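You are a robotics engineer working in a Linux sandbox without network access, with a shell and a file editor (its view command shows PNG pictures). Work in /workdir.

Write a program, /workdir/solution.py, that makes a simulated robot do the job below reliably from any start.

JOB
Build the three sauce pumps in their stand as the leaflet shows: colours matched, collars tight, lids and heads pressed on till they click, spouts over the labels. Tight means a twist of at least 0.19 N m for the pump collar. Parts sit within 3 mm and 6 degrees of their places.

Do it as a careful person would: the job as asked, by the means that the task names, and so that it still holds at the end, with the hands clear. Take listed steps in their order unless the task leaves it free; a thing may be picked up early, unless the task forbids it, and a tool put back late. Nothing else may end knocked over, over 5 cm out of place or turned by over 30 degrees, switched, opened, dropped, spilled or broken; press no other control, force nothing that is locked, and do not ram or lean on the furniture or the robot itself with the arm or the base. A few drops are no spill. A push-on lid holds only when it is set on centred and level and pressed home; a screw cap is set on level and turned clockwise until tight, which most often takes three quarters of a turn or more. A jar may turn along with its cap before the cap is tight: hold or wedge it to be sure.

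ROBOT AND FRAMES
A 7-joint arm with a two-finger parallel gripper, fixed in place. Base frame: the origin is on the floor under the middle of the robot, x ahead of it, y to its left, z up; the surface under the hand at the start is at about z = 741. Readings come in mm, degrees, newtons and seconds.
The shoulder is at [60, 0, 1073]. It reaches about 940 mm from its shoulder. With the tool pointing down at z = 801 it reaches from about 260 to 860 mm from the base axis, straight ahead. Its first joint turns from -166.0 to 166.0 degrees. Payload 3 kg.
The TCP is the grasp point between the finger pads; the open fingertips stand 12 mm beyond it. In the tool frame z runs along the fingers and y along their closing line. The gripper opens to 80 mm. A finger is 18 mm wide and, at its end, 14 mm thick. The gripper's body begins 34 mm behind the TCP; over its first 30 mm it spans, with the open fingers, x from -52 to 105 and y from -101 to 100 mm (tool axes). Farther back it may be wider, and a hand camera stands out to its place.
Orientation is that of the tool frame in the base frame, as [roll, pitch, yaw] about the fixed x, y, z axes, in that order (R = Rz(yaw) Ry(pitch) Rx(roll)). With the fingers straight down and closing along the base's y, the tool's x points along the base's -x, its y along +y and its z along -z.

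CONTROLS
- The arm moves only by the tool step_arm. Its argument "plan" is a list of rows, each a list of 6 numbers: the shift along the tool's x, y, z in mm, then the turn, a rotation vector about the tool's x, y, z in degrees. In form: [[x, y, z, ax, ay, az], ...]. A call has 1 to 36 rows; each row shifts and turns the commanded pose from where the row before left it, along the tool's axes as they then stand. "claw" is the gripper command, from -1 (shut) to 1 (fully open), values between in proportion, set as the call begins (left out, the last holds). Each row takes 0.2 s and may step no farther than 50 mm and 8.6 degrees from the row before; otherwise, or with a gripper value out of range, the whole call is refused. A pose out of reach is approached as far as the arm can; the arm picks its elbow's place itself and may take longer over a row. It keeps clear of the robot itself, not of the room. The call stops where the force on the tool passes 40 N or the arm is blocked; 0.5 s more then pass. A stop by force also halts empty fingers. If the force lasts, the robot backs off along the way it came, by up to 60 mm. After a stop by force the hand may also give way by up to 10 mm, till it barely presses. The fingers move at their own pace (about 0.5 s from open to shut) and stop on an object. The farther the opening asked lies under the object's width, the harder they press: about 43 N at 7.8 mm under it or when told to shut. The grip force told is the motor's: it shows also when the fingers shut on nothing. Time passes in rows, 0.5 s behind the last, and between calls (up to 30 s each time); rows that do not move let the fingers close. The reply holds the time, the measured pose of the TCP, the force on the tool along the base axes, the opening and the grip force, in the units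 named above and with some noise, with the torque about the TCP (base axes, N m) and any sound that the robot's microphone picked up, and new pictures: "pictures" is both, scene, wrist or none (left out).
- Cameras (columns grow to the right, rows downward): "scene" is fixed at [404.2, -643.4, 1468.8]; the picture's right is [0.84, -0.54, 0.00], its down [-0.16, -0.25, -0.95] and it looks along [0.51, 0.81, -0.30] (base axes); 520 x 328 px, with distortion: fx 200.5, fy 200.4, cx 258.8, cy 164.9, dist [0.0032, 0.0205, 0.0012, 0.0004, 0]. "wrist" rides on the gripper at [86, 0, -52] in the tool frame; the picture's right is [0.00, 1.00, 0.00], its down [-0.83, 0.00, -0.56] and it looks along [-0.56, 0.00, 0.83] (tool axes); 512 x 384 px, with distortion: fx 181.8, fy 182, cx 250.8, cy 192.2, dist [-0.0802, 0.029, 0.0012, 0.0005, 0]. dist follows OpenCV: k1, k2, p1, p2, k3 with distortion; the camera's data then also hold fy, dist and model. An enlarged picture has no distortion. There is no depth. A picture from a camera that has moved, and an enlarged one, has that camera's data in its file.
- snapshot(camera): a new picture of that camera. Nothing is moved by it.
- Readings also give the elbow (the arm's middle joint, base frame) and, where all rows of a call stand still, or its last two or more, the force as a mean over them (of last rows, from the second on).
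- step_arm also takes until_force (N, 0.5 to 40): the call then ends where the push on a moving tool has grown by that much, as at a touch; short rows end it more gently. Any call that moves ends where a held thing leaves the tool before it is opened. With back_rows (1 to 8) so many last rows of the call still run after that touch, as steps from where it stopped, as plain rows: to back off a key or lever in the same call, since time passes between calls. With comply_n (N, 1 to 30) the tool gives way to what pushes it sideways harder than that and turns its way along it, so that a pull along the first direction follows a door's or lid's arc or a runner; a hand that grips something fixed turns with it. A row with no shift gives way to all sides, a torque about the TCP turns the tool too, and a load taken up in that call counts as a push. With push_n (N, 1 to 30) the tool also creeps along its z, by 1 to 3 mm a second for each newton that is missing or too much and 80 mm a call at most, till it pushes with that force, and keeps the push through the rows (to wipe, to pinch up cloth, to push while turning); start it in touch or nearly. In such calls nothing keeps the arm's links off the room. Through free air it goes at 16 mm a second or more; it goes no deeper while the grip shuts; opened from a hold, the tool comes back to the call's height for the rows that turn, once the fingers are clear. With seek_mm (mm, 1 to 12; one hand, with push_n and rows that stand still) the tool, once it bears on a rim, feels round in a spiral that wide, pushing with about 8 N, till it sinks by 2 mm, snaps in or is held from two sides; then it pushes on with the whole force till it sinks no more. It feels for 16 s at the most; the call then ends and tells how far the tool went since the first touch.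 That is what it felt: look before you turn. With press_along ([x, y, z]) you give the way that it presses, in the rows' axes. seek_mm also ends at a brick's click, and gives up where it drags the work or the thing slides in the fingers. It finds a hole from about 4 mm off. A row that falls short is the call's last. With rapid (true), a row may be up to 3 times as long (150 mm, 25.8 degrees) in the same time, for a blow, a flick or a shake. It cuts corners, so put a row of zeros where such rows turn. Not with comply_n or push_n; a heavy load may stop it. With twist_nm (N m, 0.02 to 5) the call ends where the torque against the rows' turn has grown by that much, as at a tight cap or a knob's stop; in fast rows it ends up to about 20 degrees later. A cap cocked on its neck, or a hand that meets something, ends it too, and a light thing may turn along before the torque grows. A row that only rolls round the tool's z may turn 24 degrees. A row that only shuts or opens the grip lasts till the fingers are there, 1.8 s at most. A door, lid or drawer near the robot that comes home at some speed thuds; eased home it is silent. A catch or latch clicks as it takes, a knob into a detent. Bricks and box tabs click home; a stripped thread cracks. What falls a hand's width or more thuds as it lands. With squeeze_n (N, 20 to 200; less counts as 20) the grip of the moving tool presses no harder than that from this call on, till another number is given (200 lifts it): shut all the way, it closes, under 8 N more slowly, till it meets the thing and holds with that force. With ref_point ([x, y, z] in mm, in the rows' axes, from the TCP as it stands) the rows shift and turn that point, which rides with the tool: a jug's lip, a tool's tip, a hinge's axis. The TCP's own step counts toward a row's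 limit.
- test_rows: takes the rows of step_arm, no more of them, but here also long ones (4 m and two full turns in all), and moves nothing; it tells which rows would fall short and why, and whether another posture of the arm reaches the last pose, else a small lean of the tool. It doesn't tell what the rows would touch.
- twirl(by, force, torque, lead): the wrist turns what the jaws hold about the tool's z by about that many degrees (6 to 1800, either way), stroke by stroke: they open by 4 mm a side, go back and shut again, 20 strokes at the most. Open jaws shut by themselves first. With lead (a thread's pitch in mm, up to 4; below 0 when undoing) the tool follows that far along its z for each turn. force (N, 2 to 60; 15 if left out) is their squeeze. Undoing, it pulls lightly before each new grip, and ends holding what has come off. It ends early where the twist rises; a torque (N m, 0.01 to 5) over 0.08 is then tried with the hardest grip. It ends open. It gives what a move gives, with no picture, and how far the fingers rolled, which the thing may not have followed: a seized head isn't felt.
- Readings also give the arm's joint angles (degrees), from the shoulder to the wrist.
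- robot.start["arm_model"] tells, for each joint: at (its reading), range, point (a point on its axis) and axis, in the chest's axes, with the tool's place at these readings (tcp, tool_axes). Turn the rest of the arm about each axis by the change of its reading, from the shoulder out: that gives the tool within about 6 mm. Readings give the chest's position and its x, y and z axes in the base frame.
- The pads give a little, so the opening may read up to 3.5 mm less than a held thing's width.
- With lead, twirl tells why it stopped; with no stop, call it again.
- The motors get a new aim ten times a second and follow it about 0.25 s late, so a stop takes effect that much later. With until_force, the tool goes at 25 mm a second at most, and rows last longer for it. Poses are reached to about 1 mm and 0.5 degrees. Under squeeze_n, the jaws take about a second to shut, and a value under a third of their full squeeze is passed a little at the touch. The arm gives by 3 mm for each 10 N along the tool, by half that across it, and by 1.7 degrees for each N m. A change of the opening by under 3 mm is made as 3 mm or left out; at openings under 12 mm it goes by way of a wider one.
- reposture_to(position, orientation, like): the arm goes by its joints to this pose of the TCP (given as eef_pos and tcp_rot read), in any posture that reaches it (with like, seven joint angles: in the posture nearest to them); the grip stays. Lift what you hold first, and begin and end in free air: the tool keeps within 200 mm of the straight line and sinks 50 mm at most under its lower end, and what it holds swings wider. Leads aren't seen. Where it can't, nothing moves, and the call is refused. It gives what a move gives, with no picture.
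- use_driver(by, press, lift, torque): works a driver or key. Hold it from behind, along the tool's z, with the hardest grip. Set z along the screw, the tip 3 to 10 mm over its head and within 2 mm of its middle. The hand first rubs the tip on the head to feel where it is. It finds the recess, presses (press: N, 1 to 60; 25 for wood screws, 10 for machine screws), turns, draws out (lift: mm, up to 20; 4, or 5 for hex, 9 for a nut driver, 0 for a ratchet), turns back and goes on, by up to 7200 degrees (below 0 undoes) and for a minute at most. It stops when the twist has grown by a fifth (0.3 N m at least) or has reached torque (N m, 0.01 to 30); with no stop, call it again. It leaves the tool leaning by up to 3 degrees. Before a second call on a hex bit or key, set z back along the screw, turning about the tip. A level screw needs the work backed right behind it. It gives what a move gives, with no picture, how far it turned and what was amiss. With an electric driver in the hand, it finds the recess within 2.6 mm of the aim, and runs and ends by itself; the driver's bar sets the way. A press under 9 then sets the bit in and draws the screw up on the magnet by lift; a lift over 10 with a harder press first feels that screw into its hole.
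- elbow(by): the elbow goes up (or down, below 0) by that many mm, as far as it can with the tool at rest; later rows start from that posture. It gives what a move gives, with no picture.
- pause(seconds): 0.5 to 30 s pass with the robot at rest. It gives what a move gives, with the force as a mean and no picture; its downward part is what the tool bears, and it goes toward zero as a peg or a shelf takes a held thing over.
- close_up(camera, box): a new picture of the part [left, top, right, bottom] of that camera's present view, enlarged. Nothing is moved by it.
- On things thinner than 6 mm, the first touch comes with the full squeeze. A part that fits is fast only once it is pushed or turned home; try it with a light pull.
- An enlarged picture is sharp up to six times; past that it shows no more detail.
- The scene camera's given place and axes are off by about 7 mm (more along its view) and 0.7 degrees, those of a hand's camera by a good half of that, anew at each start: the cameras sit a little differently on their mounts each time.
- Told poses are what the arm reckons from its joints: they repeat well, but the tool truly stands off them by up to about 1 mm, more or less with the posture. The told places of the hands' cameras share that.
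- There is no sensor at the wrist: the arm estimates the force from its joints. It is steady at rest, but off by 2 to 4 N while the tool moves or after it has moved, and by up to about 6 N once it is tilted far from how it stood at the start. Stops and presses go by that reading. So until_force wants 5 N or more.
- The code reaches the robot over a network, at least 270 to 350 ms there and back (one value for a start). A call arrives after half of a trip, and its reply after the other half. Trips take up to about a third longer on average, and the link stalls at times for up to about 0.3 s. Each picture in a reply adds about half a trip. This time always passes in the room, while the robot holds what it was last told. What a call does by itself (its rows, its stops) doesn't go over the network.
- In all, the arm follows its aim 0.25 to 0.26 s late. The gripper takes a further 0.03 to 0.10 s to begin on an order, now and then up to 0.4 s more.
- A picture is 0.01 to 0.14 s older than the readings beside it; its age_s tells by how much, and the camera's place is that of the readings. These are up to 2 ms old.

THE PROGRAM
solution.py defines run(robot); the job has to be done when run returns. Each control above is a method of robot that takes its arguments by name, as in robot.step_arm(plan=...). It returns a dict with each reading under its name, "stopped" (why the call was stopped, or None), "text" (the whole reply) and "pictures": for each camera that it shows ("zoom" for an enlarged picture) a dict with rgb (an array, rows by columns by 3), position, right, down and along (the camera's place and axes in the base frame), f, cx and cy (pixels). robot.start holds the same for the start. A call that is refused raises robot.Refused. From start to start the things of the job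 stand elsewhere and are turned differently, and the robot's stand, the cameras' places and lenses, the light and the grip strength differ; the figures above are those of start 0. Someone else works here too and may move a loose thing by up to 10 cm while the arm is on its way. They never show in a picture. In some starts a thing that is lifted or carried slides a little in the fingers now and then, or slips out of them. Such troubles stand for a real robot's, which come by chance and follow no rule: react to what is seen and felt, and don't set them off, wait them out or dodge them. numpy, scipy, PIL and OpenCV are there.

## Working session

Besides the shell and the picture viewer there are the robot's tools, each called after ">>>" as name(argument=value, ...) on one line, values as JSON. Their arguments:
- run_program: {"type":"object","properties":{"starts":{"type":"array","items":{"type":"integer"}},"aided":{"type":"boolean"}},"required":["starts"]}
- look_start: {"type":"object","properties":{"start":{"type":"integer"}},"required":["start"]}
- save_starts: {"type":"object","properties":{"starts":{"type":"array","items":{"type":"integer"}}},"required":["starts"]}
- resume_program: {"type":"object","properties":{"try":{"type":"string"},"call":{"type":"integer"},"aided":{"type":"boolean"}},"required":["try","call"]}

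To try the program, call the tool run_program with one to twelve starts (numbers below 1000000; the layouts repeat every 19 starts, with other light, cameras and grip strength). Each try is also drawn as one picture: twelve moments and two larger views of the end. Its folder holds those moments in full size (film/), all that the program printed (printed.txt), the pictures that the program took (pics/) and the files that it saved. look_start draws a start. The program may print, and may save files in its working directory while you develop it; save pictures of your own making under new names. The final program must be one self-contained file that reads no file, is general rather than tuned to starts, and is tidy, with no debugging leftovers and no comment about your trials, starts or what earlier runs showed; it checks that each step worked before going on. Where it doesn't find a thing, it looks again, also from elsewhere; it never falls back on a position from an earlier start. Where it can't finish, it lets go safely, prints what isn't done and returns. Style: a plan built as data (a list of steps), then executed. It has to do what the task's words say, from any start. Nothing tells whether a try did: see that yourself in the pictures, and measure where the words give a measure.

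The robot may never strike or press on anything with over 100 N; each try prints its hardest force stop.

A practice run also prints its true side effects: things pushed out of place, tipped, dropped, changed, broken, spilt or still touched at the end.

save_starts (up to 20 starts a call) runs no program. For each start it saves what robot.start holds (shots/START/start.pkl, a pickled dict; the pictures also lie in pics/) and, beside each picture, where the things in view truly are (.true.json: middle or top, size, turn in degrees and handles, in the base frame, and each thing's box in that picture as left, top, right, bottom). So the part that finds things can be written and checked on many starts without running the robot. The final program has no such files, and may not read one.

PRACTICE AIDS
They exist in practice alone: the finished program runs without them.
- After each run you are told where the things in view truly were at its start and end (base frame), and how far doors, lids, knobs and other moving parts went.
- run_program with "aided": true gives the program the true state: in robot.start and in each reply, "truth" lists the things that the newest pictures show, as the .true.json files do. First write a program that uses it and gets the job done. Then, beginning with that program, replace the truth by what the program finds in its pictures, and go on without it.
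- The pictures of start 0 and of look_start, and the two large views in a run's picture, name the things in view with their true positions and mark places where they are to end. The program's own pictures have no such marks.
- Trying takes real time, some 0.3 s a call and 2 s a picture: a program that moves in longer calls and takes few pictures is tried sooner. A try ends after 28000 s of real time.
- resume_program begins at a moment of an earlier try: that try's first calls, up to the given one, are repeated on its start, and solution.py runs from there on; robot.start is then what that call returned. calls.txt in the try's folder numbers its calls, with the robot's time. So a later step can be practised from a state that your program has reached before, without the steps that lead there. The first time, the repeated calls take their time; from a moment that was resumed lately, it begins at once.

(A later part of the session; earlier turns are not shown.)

```bash
cd /workdir/dev; cat src/20_shapes.py src/70_scout.py
```

```text
# ---------------------------------------------------------------- shapes

class Turned:
    """A solid of revolution about z. The outline runs up the outside and down the inside; each
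    corner is (radius, height), with a third entry where the paint changes."""

    def __init__(self, outline, at=np.eye(4)):
        self.at = at
        self.corner = np.array([entry[:2] for entry in outline], float)
        self.side = np.roll(self.corner, -1, 0) - self.corner
        self.normal = unit(self.side[:, ::-1] * [1, -1])
        self.paint = np.array(list(itertools.accumulate(
            (entry[2] if len(entry) > 2 else "" for entry in outline), lambda old, new: new or old)))

    @staticmethod
    def rings(corners, spacing):
        """Points round the given circles, with each one's circle and its outward direction."""
        counts = np.where(corners[:, 0] > 0, np.maximum(12, 2 * np.pi * corners[:, 0] / spacing), 0).astype(int)
        which = np.repeat(np.arange(len(corners)), counts)
        angle = 2 * np.pi * np.arange(len(which)) / counts[which]
        outward = np.stack([np.cos(angle), np.sin(angle), 0 * angle], 1)
        return outward * corners[which, :1] + UP * corners[which, 1:], which, outward

    def surface(self, spacing):
        """Points spread over the faces, with their normals and paints."""
        counts = np.ceil(length(self.side) / spacing).astype(int) * (length(self.side) > 1.9)
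        face = np.repeat(np.arange(len(counts)), counts)
        share = np.concatenate([(np.arange(count) + 0.5) / max(count, 1) for count in counts])
        points, which, outward = self.rings(self.corner[face] + share[:, None] * self.side[face], spacing)
        normal = self.normal[face[which]]
        return points, outward * normal[:, :1] + UP * normal[:, 1:], self.paint[face[which]]

    def edges(self, eye, spacing):
        """Points and tangents of the outline, sharp creases and paint borders as the eye sees them."""
        points, which, outward = self.rings(self.corner, spacing)
        sight = np.stack([((eye - points) * outward).sum(1), eye[2] - points[:, 2]], 1)
        before, after = self.normal[which - 1], self.normal[which]
        facing = ((before * sight).sum(1) > 0).astype(int) + ((after * sight).sum(1) > 0)
        convex = before[:, 0] * after[:, 1] > before[:, 1] * after[:, 0]
        marked = (self.paint[which - 1] != self.paint[which]) | (convex & ((before * after).sum(1) < 0.3))
        painted = self.paint != "plain"
        keep = (((facing == 1) & convex) | ((facing == 2) & marked)) & (painted[which - 1] | painted[which])
        points, tangents = [points[keep]], [np.cross(UP, outward[keep])]
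        for start, side, normal in zip(self.corner[painted], self.side[painted], self.normal[painted]):
            reach = normal[0] * length(eye[:2])
            level = normal @ start - normal[1] * eye[2]
            count = int(length(side) / spacing)
            if count and abs(level) < abs(reach):
                along = start + np.outer((np.arange(count) + 0.5) / count, side)
                for sign in (-1, 1):
                    out = heading(bearing(eye) + sign * np.degrees(np.arccos(level / reach)))
                    points.append(out * along[:, :1] + UP * along[:, 1:])
                    tangents.append(np.tile(unit(out * side[0] + UP * side[1]), (count, 1)))
        return np.concatenate(points), np.concatenate(tangents)

    def hides(self, points, eye):
        """Which of the points lie behind this solid."""
        ray = unit(eye - points)
        across, up = self.normal[:, 0], self.normal[:, 1]
        level = (self.normal * self.corner).sum(1) - up * points[:, 2:]
        slope = -up * ray[:, 2:]
        a = across ** 2 * (ray[:, :2] ** 2).sum(1)[:, None] - slope ** 2
        b = across ** 2 * (ray * points)[:, :2].sum(1)[:, None] - slope * level
        c = across ** 2 * (points[:, :2] ** 2).sum(1)[:, None] - level ** 2
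        root = np.sqrt(np.maximum(b * b - a * c, 0))
        hidden = np.zeros(len(points), bool)
        for sign in (-1, 1):
            far = (sign * root - b) / np.where(a == 0, 1e-12, a)
            x, y, z = (points[:, None, k] + far * ray[:, None, k] for k in range(3))
            radius, height = np.hypot(x, y) - self.corner[:, 0], z - self.corner[:, 1]
            share = (radius * self.side[:, 0] + height * self.side[:, 1]) / (self.side ** 2).sum(1)
            on_face = (np.abs(radius * across + height * up) < 0.01) & (np.abs(share - 0.5) <= 0.5)
            hidden |= (on_face & (far > 0.3) & (far < length(eye - points)[:, None])).any(1)
        return hidden


class Block:
    """A box between two corners; one that is not solid hides nothing."""

    def __init__(self, low, high, paint="plain", at=np.eye(4), solid=True):
        self.at, self.paint, self.solid = at, paint, solid
        self.low, self.high = np.minimum(low, high).astype(float), np.maximum(low, high).astype(float)

    def spans(self, spacing):
        return [np.linspace(a, b, int((b - a) / spacing) + 2) for a, b in zip(self.low, self.high)]

    def surface(self, spacing):
        points, normals = [], []
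        for axis, (end, sign) in itertools.product(range(3), ((self.low, -1), (self.high, 1))):
            spans = self.spans(spacing)
            spans[axis] = end[axis:axis + 1]
            points.append(lattice(*spans))
            normals.append(np.tile(sign * np.eye(3)[axis], (len(points[-1]), 1)))
        points = np.concatenate(points)
        return points, np.concatenate(normals), np.full(len(points), self.paint)

    def edges(self, eye, spacing):
        """The rim of the top face; a plain block has none."""
        points, tangents = [np.zeros((0, 3))], [np.zeros((0, 3))]
        for axis in range(2 * (self.paint != "plain")):
            spans = [span[[0, -1]] for span in self.spans(spacing)[:2]] + [self.high[2:]]
            spans[axis] = self.spans(spacing)[axis][1:-1]
            points.append(lattice(*spans))
            tangents.append(np.tile(np.eye(3)[axis], (len(points[-1]), 1)))
        return np.concatenate(points), np.concatenate(tangents)

    def hides(self, points, eye):
        ray = eye - points + 1e-9
        one, other = (self.low - points) / ray, (self.high - points) / ray
        enter, leave = np.minimum(one, other).max(-1), np.maximum(one, other).min(-1)
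        return self.solid & (np.maximum(enter, 0.005) < np.minimum(leave, 1))


RING_PITCH = 110.0


def solids_of(kind, sauce):
    """The solids of a thing, in a frame at the middle of its foot. Spouts point along -y."""
    if kind == "stand":
        return [Block((-170, -56, 0), (170, 56, 45), solid=False)] + [
            Turned([(43, 46, paint), (42, 47), (40, 47), (39, 46.2), (39, 33.6, "plain"), (43, 33.6)],
                   pose((RING_PITCH * (index - 1), 0, 0))) for index, paint in enumerate(SAUCES)]
    if kind == "rack":
        return [Block((-90, -30, 0), (90, 30, 30), "wood")]
    if kind == "leaflet":
        return [Block((-211, 0, -3), (211, 400, 0), "white", pose(turn=(61, 0, 0)))]
    outline = {
        "jar": [(0, 0, "white"), (35.6, 0), (38, 2.4), (38.2, 46, sauce), (38.2, 81.6, "white"), (38, 94.6),
                (37.6, 95), (36.2, 95), (35.8, 94.6, "plain"), (35.8, 3), (0, 3)],
        "lid": [(38.5, 0, sauce), (40.8, 0), (41.4, 0.7), (41.4, 9.2), (40.8, 9.9), (15.9, 9.9), (15.9, 24.3),
                (15.2, 25), (13.2, 25), (12.5, 24.3, "plain"), (12.5, 6.4, sauce), (38.5, 6.4)],
        "barrel": [(0, 0, "white"), (4.5, 0), (6, 1.5), (6, 53), (11.1, 53), (11.8, 53.7), (11.8, 104), (15.3, 104),
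                   (16, 104.6), (16, 112.3), (15.3, 113), (9.5, 113), (8.8, 112.3, "plain"), (8.8, 56), (0, 56)],
        "plunger": [(0, 0, "blue"), (6.7, 0), (8.4, 1.7), (8.4, 29.9), (7.5, 30.8), (6, 30.8, "steel"), (6, 82.9),
                    (4, 82.9), (4, 92.2, "gleam"), (2.6, 93.6), (0, 93.6)],
        "collar": [(17.3, 0, "black"), (20, 0), (21, 1), (21, 23.8), (19.8, 25), (7.8, 25), (6.7, 23.9, "plain"),
                   (6.7, 21), (6.8, 21, "black"), (17.3, 21)],
        "head": [(4, 0, sauce), (14, 0), (15, 1), (15, 19), (12, 22), (0, 22, "plain"), (0, 10), (4, 10)],
    }[kind]
    solids = [Turned(outline)]
    if kind == "head":
        solids.append(Turned([(0, 13, sauce), (4.2, 13), (4.1, 50, "plain"), (4, 61), (0, 61)],
                             pose((0, 0, 15), (92.3, 0, 0))))
    return solids


class Thing:
    """Something on the table or in the hand. Its pose is None while it is not known, and last is then
    where it was lost; quality tells how clearly it was found; once it is built in, pump names its pump's sauce."""

    def __init__(self, kind, sauce=None, at=None):
        self.kind, self.sauce, self.pose = kind, sauce, at
        self.last, self.quality, self.pump = None, 0, None
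        self.solids = solids_of(kind, sauce)
        faces = [(solid.at, *solid.surface(6)) for solid in self.solids]
        self.points = np.concatenate([apply(frame, points) for frame, points, _, _ in faces])
        self.normals = np.concatenate([normals @ frame[:3, :3].T for frame, _, normals, _ in faces])
        self.paints = np.concatenate([paints for *_, paints in faces])
        self.middle = (self.points.min(0) + self.points.max(0)) / 2
        self.radius = length(self.points - self.middle).max() + 3

    def __str__(self):
        return f"{self.sauce} {self.kind}" if self.sauce else self.kind

    def centre(self):
        return apply(self.pose, self.middle)

    def shell(self):
        return apply(self.pose, self.points)

    def fallen(self):
        return tilt_of(self.pose) > 15

    def lose(self):
        self.last, self.pose = self.centre(), None

    def edges(self, eye, spacing):
        points, tangents = [], []
        for solid in self.solids:
            frame = self.pose @ solid.at
            local, along = solid.edges(apply(inverse(frame), eye), spacing)
            points.append(apply(frame, local))
            tangents.append(along @ frame[:3, :3].T)
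        return np.concatenate(points), np.concatenate(tangents)

    def hides(self, points, eye):
        hidden = np.zeros(len(points), bool)
        near = length(np.cross(self.centre() - eye, unit(points - eye))) < self.radius
        for solid in self.solids if near.any() else ():
            back = inverse(self.pose @ solid.at)
            hidden[near] |= solid.hides(apply(back, points[near]), apply(back, eye))
        return hidden


def shift_between(one, other, thing):
    """How far any point of a thing moves between two of its poses."""
    return length(apply(one, thing.points) - apply(other, thing.points)).max()


def room_round(thing, at, obstacles):
    """The distance of a thing in this pose from the nearest of these points, up to 40."""
    return cKDTree(apply(at, thing.points)).query(obstacles, distance_upper_bound=40)[0].min(initial=40)


def hand_boxes(gap):
    """The low and high corners of the hand's boxes in the tool frame; those that the camera sees come first."""
    half = gap / 2
    return np.sort([((-9.5, side * half, -34), (9.5, side * (half + 15), 12)) for side in (-1, 1)]
                   + [((-11, side * half, -34), (11, side * (half + 27), -10)) for side in (-1, 1)]
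                   + [((-24, -101, -60), (24, 101, -34)), ((-33, -104, -110), (33, 104, -55)),
                      ((73, -15, -110), (105, 15, -36)), ((0, -15, -110), (105, 15, -68)),
                      ((-52, -15, -110), (-24, 15, -34)), ((-60, -90, -270), (60, 60, -95))], axis=1)


def box_distance(low, high, points):
    outside = np.maximum(low - points, points - high)
    return length(np.maximum(outside, 0)) + np.minimum(outside.max(-1), 0)


# ---------------------------------------------------------------- looking round

SURVEY_HEIGHT = 1000.0
FAIR, CLEAR, CERTAIN = 0.35, 0.62, 0.8
TUMBLED = (6, 6, 6, 12, 12, 12)

# How far a built-in part may be off its pump: in all, and along and about the axes.
PLAY = {"barrel": (1.5, 0.7, 0.7, 0.3, 0, 0, 0), "plunger": (2, 0.5, 0.5, 0.3, 0.7, 0.7, 0),
        "collar": (3, 0.5, 0.5, 3, 0.3, 0.3, 0), "head": (4, 1, 1, 0.5, 0, 0, 6)}


def slips_of(part):
    """Ways in which a part may have moved in the fingers, the smallest first."""
    ways = itertools.product((0, 2, -2), (0, 5, -5, 10, 15, 21), (0, 10, -10, 20, -20, 32, -32),
                             (0, 8, -8) if part.kind == "head" else [0])
    return [pose((0, aside, slide), (0, swing, spin)) for aside, slide, swing, spin in sorted(ways, key=np.linalg.norm)
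            if not (aside and (slide or swing))]


class Scout:
    """Takes the camera round and keeps the scene up to date."""

    def __init__(self, arm, scene, planner):
        self.arm, self.scene, self.planner = arm, scene, planner

    def travel(self, goal, **options):
        self.arm.straighten()
        self.arm.move(*self.planner.route(goal), **options)
        self.arm.straighten()

    def seek_stand(self):
        """Looks for the stand from here, and then ever farther to both sides."""
        arm, first = self.arm, self.arm.polar(self.arm.aim)[1]
        if self.scene.find_stand(arm.wide):
            return
        for distance, angle in itertools.product((570, 440), (0, 33, -33, -66, 66, 99, -99)):
            self.travel(arm.from_polar(distance, np.clip(first + angle, -150, 150), SURVEY_HEIGHT + 10))
            if self.scene.find_stand(arm.look()):
                return
        raise Setback("the stand is nowhere to be seen")

    def tour(self, aside=0.0):
        """Looks at the table from six places."""
        middle = bearing(self.scene.stand.centre() - self.arm.shoulder) + aside
        for distance, angle in ((390, -32), (390, 0), (390, 32), (640, 28), (640, 0), (640, -28)):
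            self.travel(self.arm.from_polar(distance, middle + angle, SURVEY_HEIGHT), claw=1)
            yield self.arm.look()

    def ring_points(self, index):
        return apply(self.scene.stand.pose, 44 * RING + (RING_PITCH * (index - 1), 0, 47))

    def calibrate(self):
        """Looks at the stand from many sides, which tells how the camera sits and how high the table is."""
        arm, stand, wide, close = self.arm, self.scene.stand, [], []
        for view in self.tour():
            wide.append(view)
            close.append(arm.close_up(np.vstack([self.ring_points(0), self.ring_points(2)])))
        arm.lens.balance(wide)
        fit(stand, wide, (8, 8, 8, 0, 0, 2), reach=12, mount_freedom=(4, 4, 4, 0.5, 0.5, 0.5))
        distance, angle, table = arm.polar(stand.pose)[:3]
        for aside, height, wrist, lean in ((-5, 210, 0, 20), (5, 210, 0, -20), (0, 155, 0, 0), (0, 210, 180, 0)):
            self.travel(arm.from_polar(min(distance - 30, 760), angle + aside, table + height, wrist, lean))
            wide.append(arm.look())
            close += [arm.close_up(self.ring_points(index)) for index in range(3)]
        fit(stand, wide, (5, 5, 5, 0, 0, 2), reach=10, mount_freedom=(4, 4, 8, 0.5, 0.5, 0.5))
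        for _ in range(2):
            support = fit(stand, close, (2, 2, 2, 0, 0, 1), reach=2, mount_freedom=(2, 2, 3, 0.5, 0.5, 0.5))
        log("calibrated", support, arm.lens.mount[:3, 3], turn_of(arm.lens.mount), stand.pose[:3, 3], bearing(stand.pose[:, 0]))  #DBG
        if support < 0.6:
            arm.lens.mount = np.eye(4)
            raise Setback("the pictures of the stand don't agree")
        self.scene.table = stand.pose[2, 3]
        return wide

    def survey(self):
        """Finds the stand, the table and everything on it."""
        scene = self.scene
        self.seek_stand()
        views = self.calibrate()
        scene.find_table_top(views)
        scene.find_leaflet(views)
        for aside in (None, 12, -12):
            missing = [thing for thing in scene.racks + scene.parts if thing.pose is None]
            if any(thing in scene.parts for thing in missing):
                views += list(self.tour(aside)) if aside else []
                scene.find(missing, views, scene.whole_table())
        for part in scene.parts:
            if part.pose is not None and part.quality < CLEAR:
                part.lose()
                with suppress(Setback):
                    self.search(part)

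    def refresh(self):
        """Looks whether the loose things near the hand are still there, and follows those that have moved."""
        scene, view, moved = self.scene, self.arm.look(), []
        for thing in scene.others(scene.stand, scene.leaflet, self.arm.held):
            others, trial = scene.others(thing), copy.copy(thing)
            if thing.pump or length((thing.centre() - view.tool[:3, 3])[:2]) > 220:
                continue
            if view.shows(thing.shell()[::4], others).mean() < 0.6:
                continue
            if match(trial, [view], free_on_table(thing), others) < FAIR:
                before = thing.pose
                if scene.find([thing], [view], scene.grid(thing.centre(), (125, 125))):
                    moved.append(thing)
                log("doubt", thing, before[:3, 3], thing.pose[:3, 3], thing.quality)  #DBG
        return moved

    def confirm(self, part):
        """Takes a close look at a loose part and tells whether it is about where it was taken to be; else it is lost."""
        view = self.arm.close_up(part.shell(), 18)
        quality, part.pose = best_fit(match, part, view, free_on_table(part), self.scene.others(part))
        self.last = quality  #DBG
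        if quality < FAIR:
            part.lose()
        elif part.kind == "collar" and not right_end_up(part, view):
            part.pose = upended(part, part.pose)
        return part.pose is not None

    def verify(self, part, views, guesses, freedom=None):
        """Takes close looks at the best of these guesses; gives their qualities and poses."""
        trial, verdicts = copy.copy(part), []
        for quality, trial.pose in self.scene.rate(part, views, guesses, freedom):
            known = any(length((trial.pose - other)[:3, 2:].T * [[40], [1]]).max() < 6 for _, other in verdicts)
            if quality > 0.25 and len(verdicts) < (2 if best_of(verdicts)[0] > CERTAIN else 5) and not known:
                close, others = self.arm.close_up(trial.shell(), 18), self.scene.others(part)
                near, play = [close, *views[-3:]], freedom or free_on_table(trial)
                fit(trial, near, play, others)
                if trial.fallen():
                    polish(trial, near, play, others)
                sharp = fit(trial, [close], (1, 1, 0, 0, 0, 0), others, 1) * coloured(trial, near, others)
                verdicts.append((sharp * right_end_up(trial, close) * self.scene.credit(part, trial.pose), trial.pose))
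                log("verify", quality, verdicts[-1][0], trial.centre(), tilt_of(trial.pose))  #DBG
        return verdicts

    def look_at(self, place, farther=0, aside=0):
        """A view of a place from over it, or from so much farther out and so many degrees aside."""
        distance, angle = self.arm.polar(pose(place))[:2]
        self.travel(self.arm.from_polar(np.clip(distance, 400, 690) + farther, angle + aside, self.scene.table + 230), claw=1)
        return self.arm.look()

    def search_near(self, part, place):
        """Looks for a part round a place from three sides: standing on either end, then lying, then leaning."""
        scene, spec, views, verdicts = self.scene, SPECS[part.kind], [], []
        grid = scene.grid(place, (190, 190))
        for farther, aside in ((0, 0), (-60, 11), (-60, -11)):
            views.append(self.look_at(place, farther, aside))
            guesses = scene.guesses(part, views, grid, roundness(views, grid, RIMS.get(part.kind, ())), 8)
            verdicts += self.verify(part, views, guesses + [upended(part, at) for at in guesses])
            if best_of(verdicts)[0] > CERTAIN:
                break
        else:
            guesses = scene.guesses_fallen(part, views, scene.grid(place, (240, 240), 5), 5)
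            guesses += [raised(self.planner.seat(part.kind, sauce), height)
                        for sauce in SAUCES for height in (0, spec.narrows - spec.seat)]
            guesses = [guess for _, guess in scene.rate(part, views, guesses, TUMBLED)[:30]]
            views.append(self.look_at(apply(guesses[0], part.middle), 40))
            verdicts += self.verify(part, views, [settled(part, guess, scene.table) for guess in guesses])
            if best_of(verdicts)[0] < CERTAIN:
                verdicts += [(0.9 * quality, at) for quality, at in self.verify(part, views, guesses, TUMBLED)]
        quality, best = best_of(verdicts)
        part.pose = best if quality > 0.5 else None
        return part.pose is not None

    def search(self, part):
        """Looks for a lost part round its last known place, and then all over the table: after each miss
        from other places and farther out."""
        scene = self.scene
        if part.last is not None and self.search_near(part, part.last):
            return
        views, grid = list(self.tour((0, 12, -12)[scene.misses % 3])), scene.whole_table()
        guesses = scene.guesses(part, views, grid, roundness(views, grid, RIMS.get(part.kind, ())), 8)
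        fallen = scene.guesses_fallen(part, views, scene.whole_table(6), 8)
        rated = scene.rate(part, views, guesses) + scene.rate(part, views, fallen, TUMBLED)
        places = np.reshape([apply(at, part.middle) for _, at in rated], (-1, 3))
        likely = peaks(places, np.array([quality for quality, _ in rated]) - 0.15, 120, 3)
        if not any(self.search_near(part, place) for place in places[likely]):
            scene.misses += 1
            raise Setback(f"the {part} is nowhere to be seen")

    def measure_grip(self, view):
        """Finds how the held part sits in the fingers, which may press a lid oval; tells whether it is seen there."""
        arm, trial, rated = self.arm, copy.copy(self.arm.held), []
        squashes = (1, 0.975, 0.95, 0.93) if trial.kind == "lid" else [1]
        for slip in slips_of(trial):
            start = slip @ arm.grip
            for squash in squashes:
                shape = inverse(start) @ np.diag([1, squash, 1, 1]) @ start
                trial.pose = view.tool @ start @ shape
                quality = fit(trial, [view], (3, 2, 4, 2, 5, 8 * (trial.kind == "head")), axes=view.tool[:3, :3])
                quality *= min(1, 0.45 + coloured(trial, [view], ()))
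                grip = inverse(view.tool) @ trial.pose @ inverse(shape)
                rated.append((quality - 0.01 * min(12, shift_between(grip, arm.grip, trial)), quality, grip))
            _, quality, grip = max(rated, key=lambda entry: entry[0])
            if quality > 0.88:
                break
        log("grip", len(rated), quality, grip[:3, 3], (grip - arm.grip)[:3, 3], turn_of(grip @ inverse(arm.grip)))  #DBG
        self.last = len(rated), quality  #DBG
        if quality > SURE:
            arm.held.pose, arm.grip = view.tool @ grip, grip
        return quality > SURE

    def seated(self, part, sauce):
        """Takes a close look at a part that was put into its pump and tells whether it sits right."""
        points = part.shell()
        view = self.arm.close_up(points[points[:, 2] > points[:, 2].max() - 50], 25)
        quality = fit(part, [view], (3, 3, 4, 2, 2, 0), self.scene.others(part))
        log("seat", quality, (part.pose - self.planner.seat(part.kind, sauce))[:3, 3], tilt_of(part.pose))  #DBG
        snap("seat", view)  #DBG
        if quality < FAIR:
            part.lose()
        return quality >= FAIR and self.planner.sits(part, sauce)

    def spout_error(self, head):
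        """Takes a close look at a built-in head and tells how far its spout is turned anticlockwise off the label."""
        view = self.arm.close_up(apply(head.pose, 55 * RING + 15 * UP))
        guesses = [head.pose @ pose(turn=spin * UP) for spin in range(0, 360, 6)]
        quality, best = self.scene.rate(head, [view], guesses, (2, 2, 1, 0, 0, 5))[0]
        log("spout", quality, bearing((inverse(self.scene.stand.pose) @ best)[:, 0]))  #DBG
        if quality < SURE:
            raise Setback(f"the {head} is not on its pump")
        head.pose = best
        snap("spout", view)  #DBG
        return bearing((inverse(self.scene.stand.pose) @ best)[:, 0])

    def measure_pump(self, sauce, view):
        """Fits a pump to a close view, first as a whole by its widest part; tells whether it is seen."""
        scene = self.scene
        parts = [part for part in scene.parts if part.pump == sauce]
        widest = parts[:2][-1] if parts else scene.stand
        freedom = (4, 4, 1, 0, 0, 0) if parts else (4, 4, 0, 0, 0, 0.3)
        quality, best = best_fit(fit, widest, view, freedom, scene.others(widest))
        log("pump", widest, quality, (best - widest.pose)[:3, 3], best[2, 3] - scene.table)  #DBG
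        if quality < SURE:
            return False
        rise, widest.pose = (best - widest.pose)[2, 3], best
        for part in (part for part in parts if part is not widest):
            part.pose = pose((*widest.pose[:2, 3], part.pose[2, 3] + rise), bearing(part.pose[:, 0]) * UP)
        for part in parts[2:]:
            trial, (reach, *freedom) = copy.copy(part), PLAY[part.kind]
            quality = fit(trial, [view], freedom, scene.others(part), reach)
            if quality > 0: log("pump", part, quality, (trial.pose - part.pose)[:3, 3], trial.pose[2, 3] - scene.table, tilt_of(trial.pose))  #DBG
            if quality > SURE:
                part.pose = trial.pose
        return True
```

View /workdir/runs/037_start121/film.png

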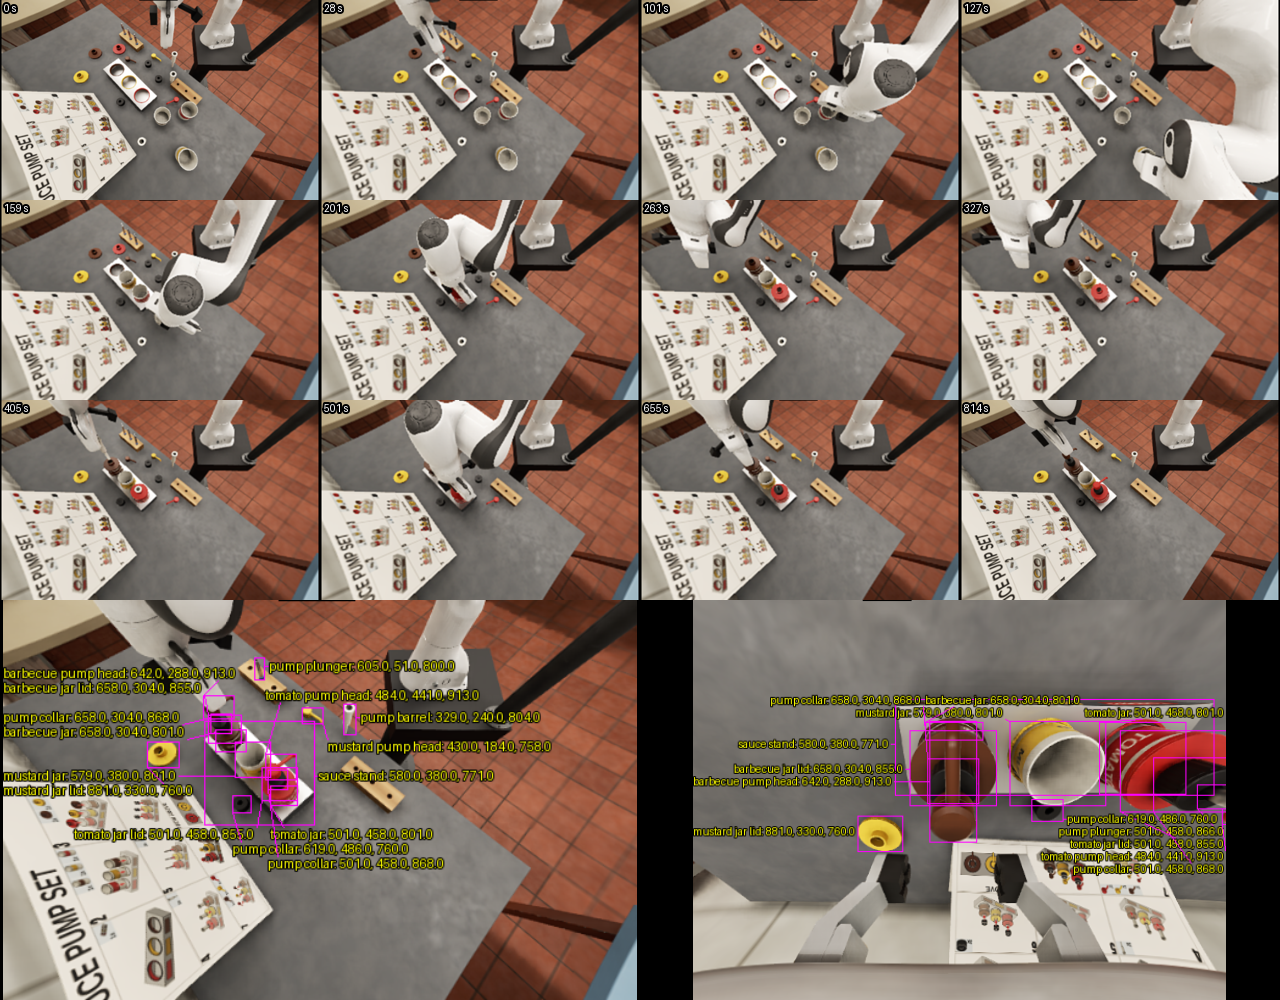

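```bash
cd /workdir/runs; grep -n "" 037_start121/log.txt | sed -n 1,12p | cut -c1-220; grep -A8 "STEP install mustard lid" 037_start121/log.txt | head -14 | cut -c1-220; sed -n 132,140p 037_start121/moves.txt | cut -c1-300; echo; grep -v "^ *[0-9]* \(pump\|lower\|twist\|grip\|closed\|seat\|press\|verify\)" 037_start250/log.txt | sed -n 1,90p | cut -c1-200
```

```text
1:  39 calibrated 0.96 [1.8 3.8 3.3] [0.07 0.33 -0.12] [576.3 378.3 747.4] -44.73
2:  42 verify 0.79 0.96 [561.5 92.1 799.7] 0.00
3:  43 verify 0.45 0.30 [556.7 94.1 799.7] 180.00
4:  43 survey r96 r98 j84 j86 j82 l84 l69 l86 b95 b95 b86 p88 p80 p51 c97 c92 c88 h62 h83 h74 True
5:  43 STEP install tomato jar tomato
6:  43 grasp 0.00 25.00 1 [575.7 72.8 829.4 -3.5 0.0 -0.0]
7:  46 confirm True [263.9 537.7 747.4] [0.63 0.27] 0.00 0.65
8:  48 confirm True [263.7 537.9 747.4] [-0.18 0.12] 0.00 0.76
9:  51 closed 3.80 [0.20 -0.50 0.30]
10:  53 grip 1 0.97 [0.7 -35.1 82.1] [1.2 0.11 -0.68] [-0.30 -0.06 -0.00]
11:  55 grip 1 0.92 [0.6 -35.0 82.3] [-0.06 0.13 0.12] [-0.11 -0.01 0.00]
12:  55 pump stand 0.95 [0.08 -0.30 0.00] 0.00
 133 STEP install mustard lid mustard
 135    > elbow ['out of reach, approached as far as the arm can: row 1'] 0.00
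 137    > step_arm ['the forearm leant on something, up to 45 N', 'hardest press of base, trunk or arm so far: 45 N', 'stopped in row 9: the arm was blocked (forearm on something outside); the commanded pose is now the m
 137 PRINT Setback: stopped in row 9: the arm was blocked (forearm on something outside); the commanded pose is now the measured one
 138    > step_arm ['the forearm leant on something, up to 6 N', 'hardest press of base, trunk or arm so far: 45 N'] 0.00
 139    > step_arm ['hardest press of base, trunk or arm so far: 45 N'] 0.00
 140    > step_arm ['hardest press of base, trunk or arm so far: 45 N'] 0.00
 141    > step_arm ['the forearm leant on something, up to 26 N', 'hardest press of base, trunk or arm so far: 45 N', 'stopped in row 7: the arm was blocked (forearm on something outside); the commanded pose is now the m
 141 PRINT Setback: stopped in row 7: the arm was blocked (forearm on something outside); the commanded pose is now the measured one
--
 158 STEP install mustard lid mustard
 159    > step_arm ['hardest press of base, trunk or arm so far: 45 N'] 0.00
 160    > step_arm ['hardest press of base, trunk or arm so far: 45 N'] 0.00
 161    > step_arm ['the forearm leant on something, up to 45 N', 'hardest press of base, trunk or arm so far: 45 N', 'stopped in row 9: the arm was blocked (forearm on something outside); the commanded pose is now the m
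197 step_arm 1 {'until_force': 7.0} 379.2 [501.8, 456.0, 929.2] [179.8, 0.1, -135.3] F[0.4, -0.5, 0.2] T[0.15, 0.11, 0.14] 31.0 q[45.9, 24.0, -0.1, 107.3, 0.4, 48.5, 0.9]
198 step_arm 20 {'until_force': 7.0} 384.0 [501.7, 456.3, 879.2] [179.8, 0.1, -135.3] F[-0.8, -1.3, 1.7] T[0.11, 0.04, 0.05] 31.0 q[45.7, 28.8, 0.2, 108.2, 0.2, 43.0, 1.1]
199 step_arm 1 {'claw': 0.17500000000000004} 385.2 [501.7, 456.3, 879.1] [179.8, 0.1, -135.3] F[-0.4, -0.8, 0.6] T[0.12, 0.05, 0.06] 46.8 q[45.7, 28.8, 0.2, 108.2, 0.2, 43.0, 1.1]
200 step_arm 4 {} 386.9 [501.2, 456.0, 922.0] [179.8, 0.1, -135.3] F[1.2, 0.0, -0.4] T[-0.02, 0.22, -0.01] 46.8 q[45.5, 24.6, 0.5, 107.7, 0.0, 47.7, 1.2]
202 step_arm 7 {'claw': 1} 389.9 [337.8, 362.5, 902.0] [-179.9, 0.2, -127.4] F[1.4, -1.0, 0.9] T[0.09, 0.29, 0.02] 79.9 q[47.7, 1.5, 4.8, 145.7, -0.4, 32.6, 0.3]
205 step_arm 1 {} 392.1 [338.3, 362.8, 896.6] [-179.9, 0.1, -127.5] F[1.4, -1.2, 1.3] T[0.15, 0.33, -0.06] 79.9 q[47.6, 2.3, 4.8, 145.7, -0.5, 31.8, 0.4]
207 step_arm 1 {'claw': 0.19999999999999996} 393.9 [338.0, 362.6, 895.6] [-179.9, 0.1, -127.5] F[0.7, -0.9, 0.5] T[0.15, 0.23, -0.08] 48.0 q[47.6, 2.5, 4.8, 145.7, -0.5, 31.7, 0.4]
208 step_arm 10 {'until_force': 7.0} 396.7 [338.2, 362.8, 858.0] [-179.9, 0.1, -127.5] F[1.2, -1.1, -0.5] T[0.18, 0.22, 0.03] 48.0 q[47.5, 8.3, 4.8, 145.8, -1.8, 25.9, 1.3]
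209 step_arm 1 {'claw': -1.0} 398.4 [338.1, 362.9, 858.0] [-179.9, 0.1, -127.5] F[1.2, -1.1, -0.6] T[0.18, 0.22, 0.02] 30.5 q[47.5, 8.2, 4.8, 145.8, -1.7, 25.8, 1.3]

   2    > elbow ['out of reach, approached as far as the arm can: row 1'] 80.10
   4    > elbow ['out of reach, approached as far as the arm can: row 1'] 80.10
   7    > elbow ['out of reach, approached as far as the arm can: row 1'] 80.10
   9    > elbow ['out of reach, approached as far as the arm can: row 1'] 80.10
  11    > elbow ['out of reach, approached as far as the arm can: row 1'] 80.10
  13    > elbow ['out of reach, approached as far as the arm can: row 1'] 80.10
  18    > elbow ['out of reach, approached as far as the arm can: row 1'] 80.10
  22    > elbow ['out of reach, approached as far as the arm can: row 1'] 80.10
  50    > elbow ['out of reach, approached as far as the arm can: row 1'] 80.10
  54 calibrated 0.90 [2.7 0.9 2.0] [0.65 -0.34 -0.27] [583.6 621.1 749.2] 124.90
  54 survey r97 r91 j79 j85 j83 l76 l68 l91 b85 b84 b74 p86 p83 p80 c95 c88 c87 h79 h91 h77 True
  54 STEP draw_near stand barbecue
  54 grasp 4.58 19.10 1 [649.4 34.8 770.2 180.0 0.0 -0.0]
  57 confirm True [592.5 370.4 749.2] [-0.64 -0.50] 0.00 0.88
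  59 confirm True [592.5 370.3 749.2] [-0.01 -0.09] 0.00 0.89
  64 spot [765.5 150.5 749.2] 0.00 [721.1 12.0 770.2 2.8 -0.3 -0.1]
  72 confirm True [766.2 150.2 749.2] [0.71 -0.34] 0.00 0.91
  72 grasp 0.00 25.00 1 [656.6 43.8 770.2 -0.0 0.0 -0.0]
  75 confirm True [534.4 455.3 749.2] [0.49 0.66] 0.00 0.84
  77 confirm True [534.4 455.6 749.2] [0.00 0.38] 0.00 0.88
  82 spot [755.0 -9.2 749.2] 0.00 [694.0 -0.8 770.4 4.7 0.5 0.4]
  90 confirm True [755.4 -10.5 749.2] [0.47 -1.3] 0.00 0.84
  93 draw [-0.5 -1.4 -4.0] [1.3 3.6 -0.7] [827.7 57.1 801.8 180.0 0.0 -12.0] [-38.8 -59.9 -0.0]
  94 drawn [-40.3 -60.1 -3.3] [4.0 7.1 -2.5]
  97 now 0.78 [768.2 49.1] [562.9 580.9 749.2] 136.30
  97 STEP draw_near stand tomato
  97 STEP install mustard jar mustard
  97 grasp 0.00 25.00 1 [735.4 64.2 831.2 2.7 0.0 -0.0]
  99 doubt mustard jar [348.4 675.7 749.2] [333.4 669.4 749.2] 0.96
  99 grasp 0.00 25.00 1 [723.8 65.0 831.2 2.8 0.0 -0.0]
 102 confirm True [333.3 669.5 749.2] [-0.18 0.13] 0.00 0.81
 104 confirm True [333.5 669.5 749.2] [0.19 0.02] 0.00 0.75
 117 STEP install tomato jar tomato
 117 grasp 125.90 0.53 1 [873.6 79.3 822.4 122.0 19.1 -30.5]
 119    > elbow ['out of reach, approached as far as the arm can: row 1'] 80.10
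 121 confirm True [199.8 916.4 749.2] [0.23 0.15] 0.00 0.81
 123 confirm False 0.25
 128 grasp 131.54 1.15 1 [874.3 79.3 822.4 122.0 19.1 -30.5]
 131 confirm True [199.6 915.8 749.2] [-0.40 -0.96] 0.00 0.66
 133 confirm False 0.25
 138 grasp 139.67 1.11 1 [874.4 79.3 822.4 122.0 19.1 -30.5]
 141 confirm True [199.5 916.2 749.2] [-0.43 -0.70] 0.00 0.72
 143 confirm False 0.28
 148 grasp 147.78 1.09 1 [874.3 79.3 822.4 122.0 19.1 -30.5]
 151 confirm True [199.3 916.2 749.2] [-0.59 -0.71] 0.00 0.53
 153 confirm False 0.28
 158 grasp 156.02 1.02 1 [874.1 79.3 822.4 122.0 19.1 -30.5]
 161 confirm True [199.6 916.2 749.2] [-0.36 -0.49] 0.00 0.71
 163 confirm False 0.28
 164 PRINT Setback: the tomato jar doesn't stay in place
 169 grasp 164.20 0.97 1 [874.3 79.3 822.4 122.0 19.1 -30.5]
 172 confirm True [199.6 915.8 749.2] [-0.23 -1.0] 0.00 0.79
 174 confirm False 0.29
 179 grasp 171.73 1.10 1 [874.3 79.3 822.4 122.0 19.1 -30.5]
 182 confirm True [199.6 916.0 749.2] [-0.34 -0.89] 0.00 0.76
 184 confirm False 0.26
 189 grasp 180.57 0.88 1 [873.9 79.3 822.4 122.0 19.1 -30.5]
 192 confirm True [199.5 916.1 749.2] [-0.32 -0.37] 0.00 0.49
 194 confirm False 0.25
 199 grasp 188.23 0.97 1 [874.1 79.3 822.4 122.0 19.1 -30.5]
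 202 confirm True [199.4 916.2 749.2] [-0.42 -0.44] 0.00 0.68
 204 confirm False 0.25
 209 grasp 196.51 0.89 1 [874.2 79.3 822.4 122.0 19.1 -30.5]
 212 confirm True [199.4 916.0 749.2] [-0.29 -0.71] 0.00 0.40
 214 confirm False 0.26
 215 PRINT Setback: the tomato jar doesn't stay in place
 220 grasp 204.20 0.97 1 [874.2 79.3 822.4 122.0 19.1 -30.5]
 223 confirm True [199.7 916.1 749.2] [-0.15 -0.71] 0.00 0.51
 225 confirm False 0.29
 230 grasp 212.12 0.99 1 [874.0 79.3 822.4 122.0 19.1 -30.5]
 233 confirm True [199.7 915.9 749.2] [-0.29 -0.66] 0.00 0.68
 235 confirm False 0.28
 240 grasp 220.45 0.91 1 [874.2 79.3 822.4 122.0 19.1 -30.5]
 243 confirm True [199.5 916.1 749.2] [-0.29 -0.64] 0.00 0.71
 245 confirm False 0.34
 250 grasp 227.64 1.12 1 [874.2 79.3 822.4 122.0 19.1 -30.5]
 253 confirm True [199.6 916.0 749.2] [-0.44 -0.74] 0.00 0.44
 255 confirm False 0.25
 260 grasp 235.24 1.23 1 [874.2 79.3 822.4 122.0 19.1 -30.5]
 263 confirm True [199.3 915.9 749.2] [-0.87 -0.78] 0.00 0.35
 265 confirm False 0.25
 266 PRINT Setback: the tomato jar doesn't stay in place
 271 grasp 244.13 0.99 1 [874.2 79.3 822.4 122.0 19.1 -30.5]
 274 confirm True [199.4 915.7 749.2] [-0.46 -1.0] 0.00 0.73
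 276 confirm False 0.28
 281 grasp 252.36 0.93 1 [874.2 79.3 822.4 122.0 19.1 -30.5]
 284 confirm True [199.5 915.9 749.2] [-0.30 -0.87] 0.00 0.42
 286 confirm False 0.32
 291 grasp 260.61 0.87 1 [874.1 79.3 822.4 122.0 19.1 -30.5]
 294 confirm True [199.7 915.9 749.2] [-0.01 -0.76] 0.00 0.37
```

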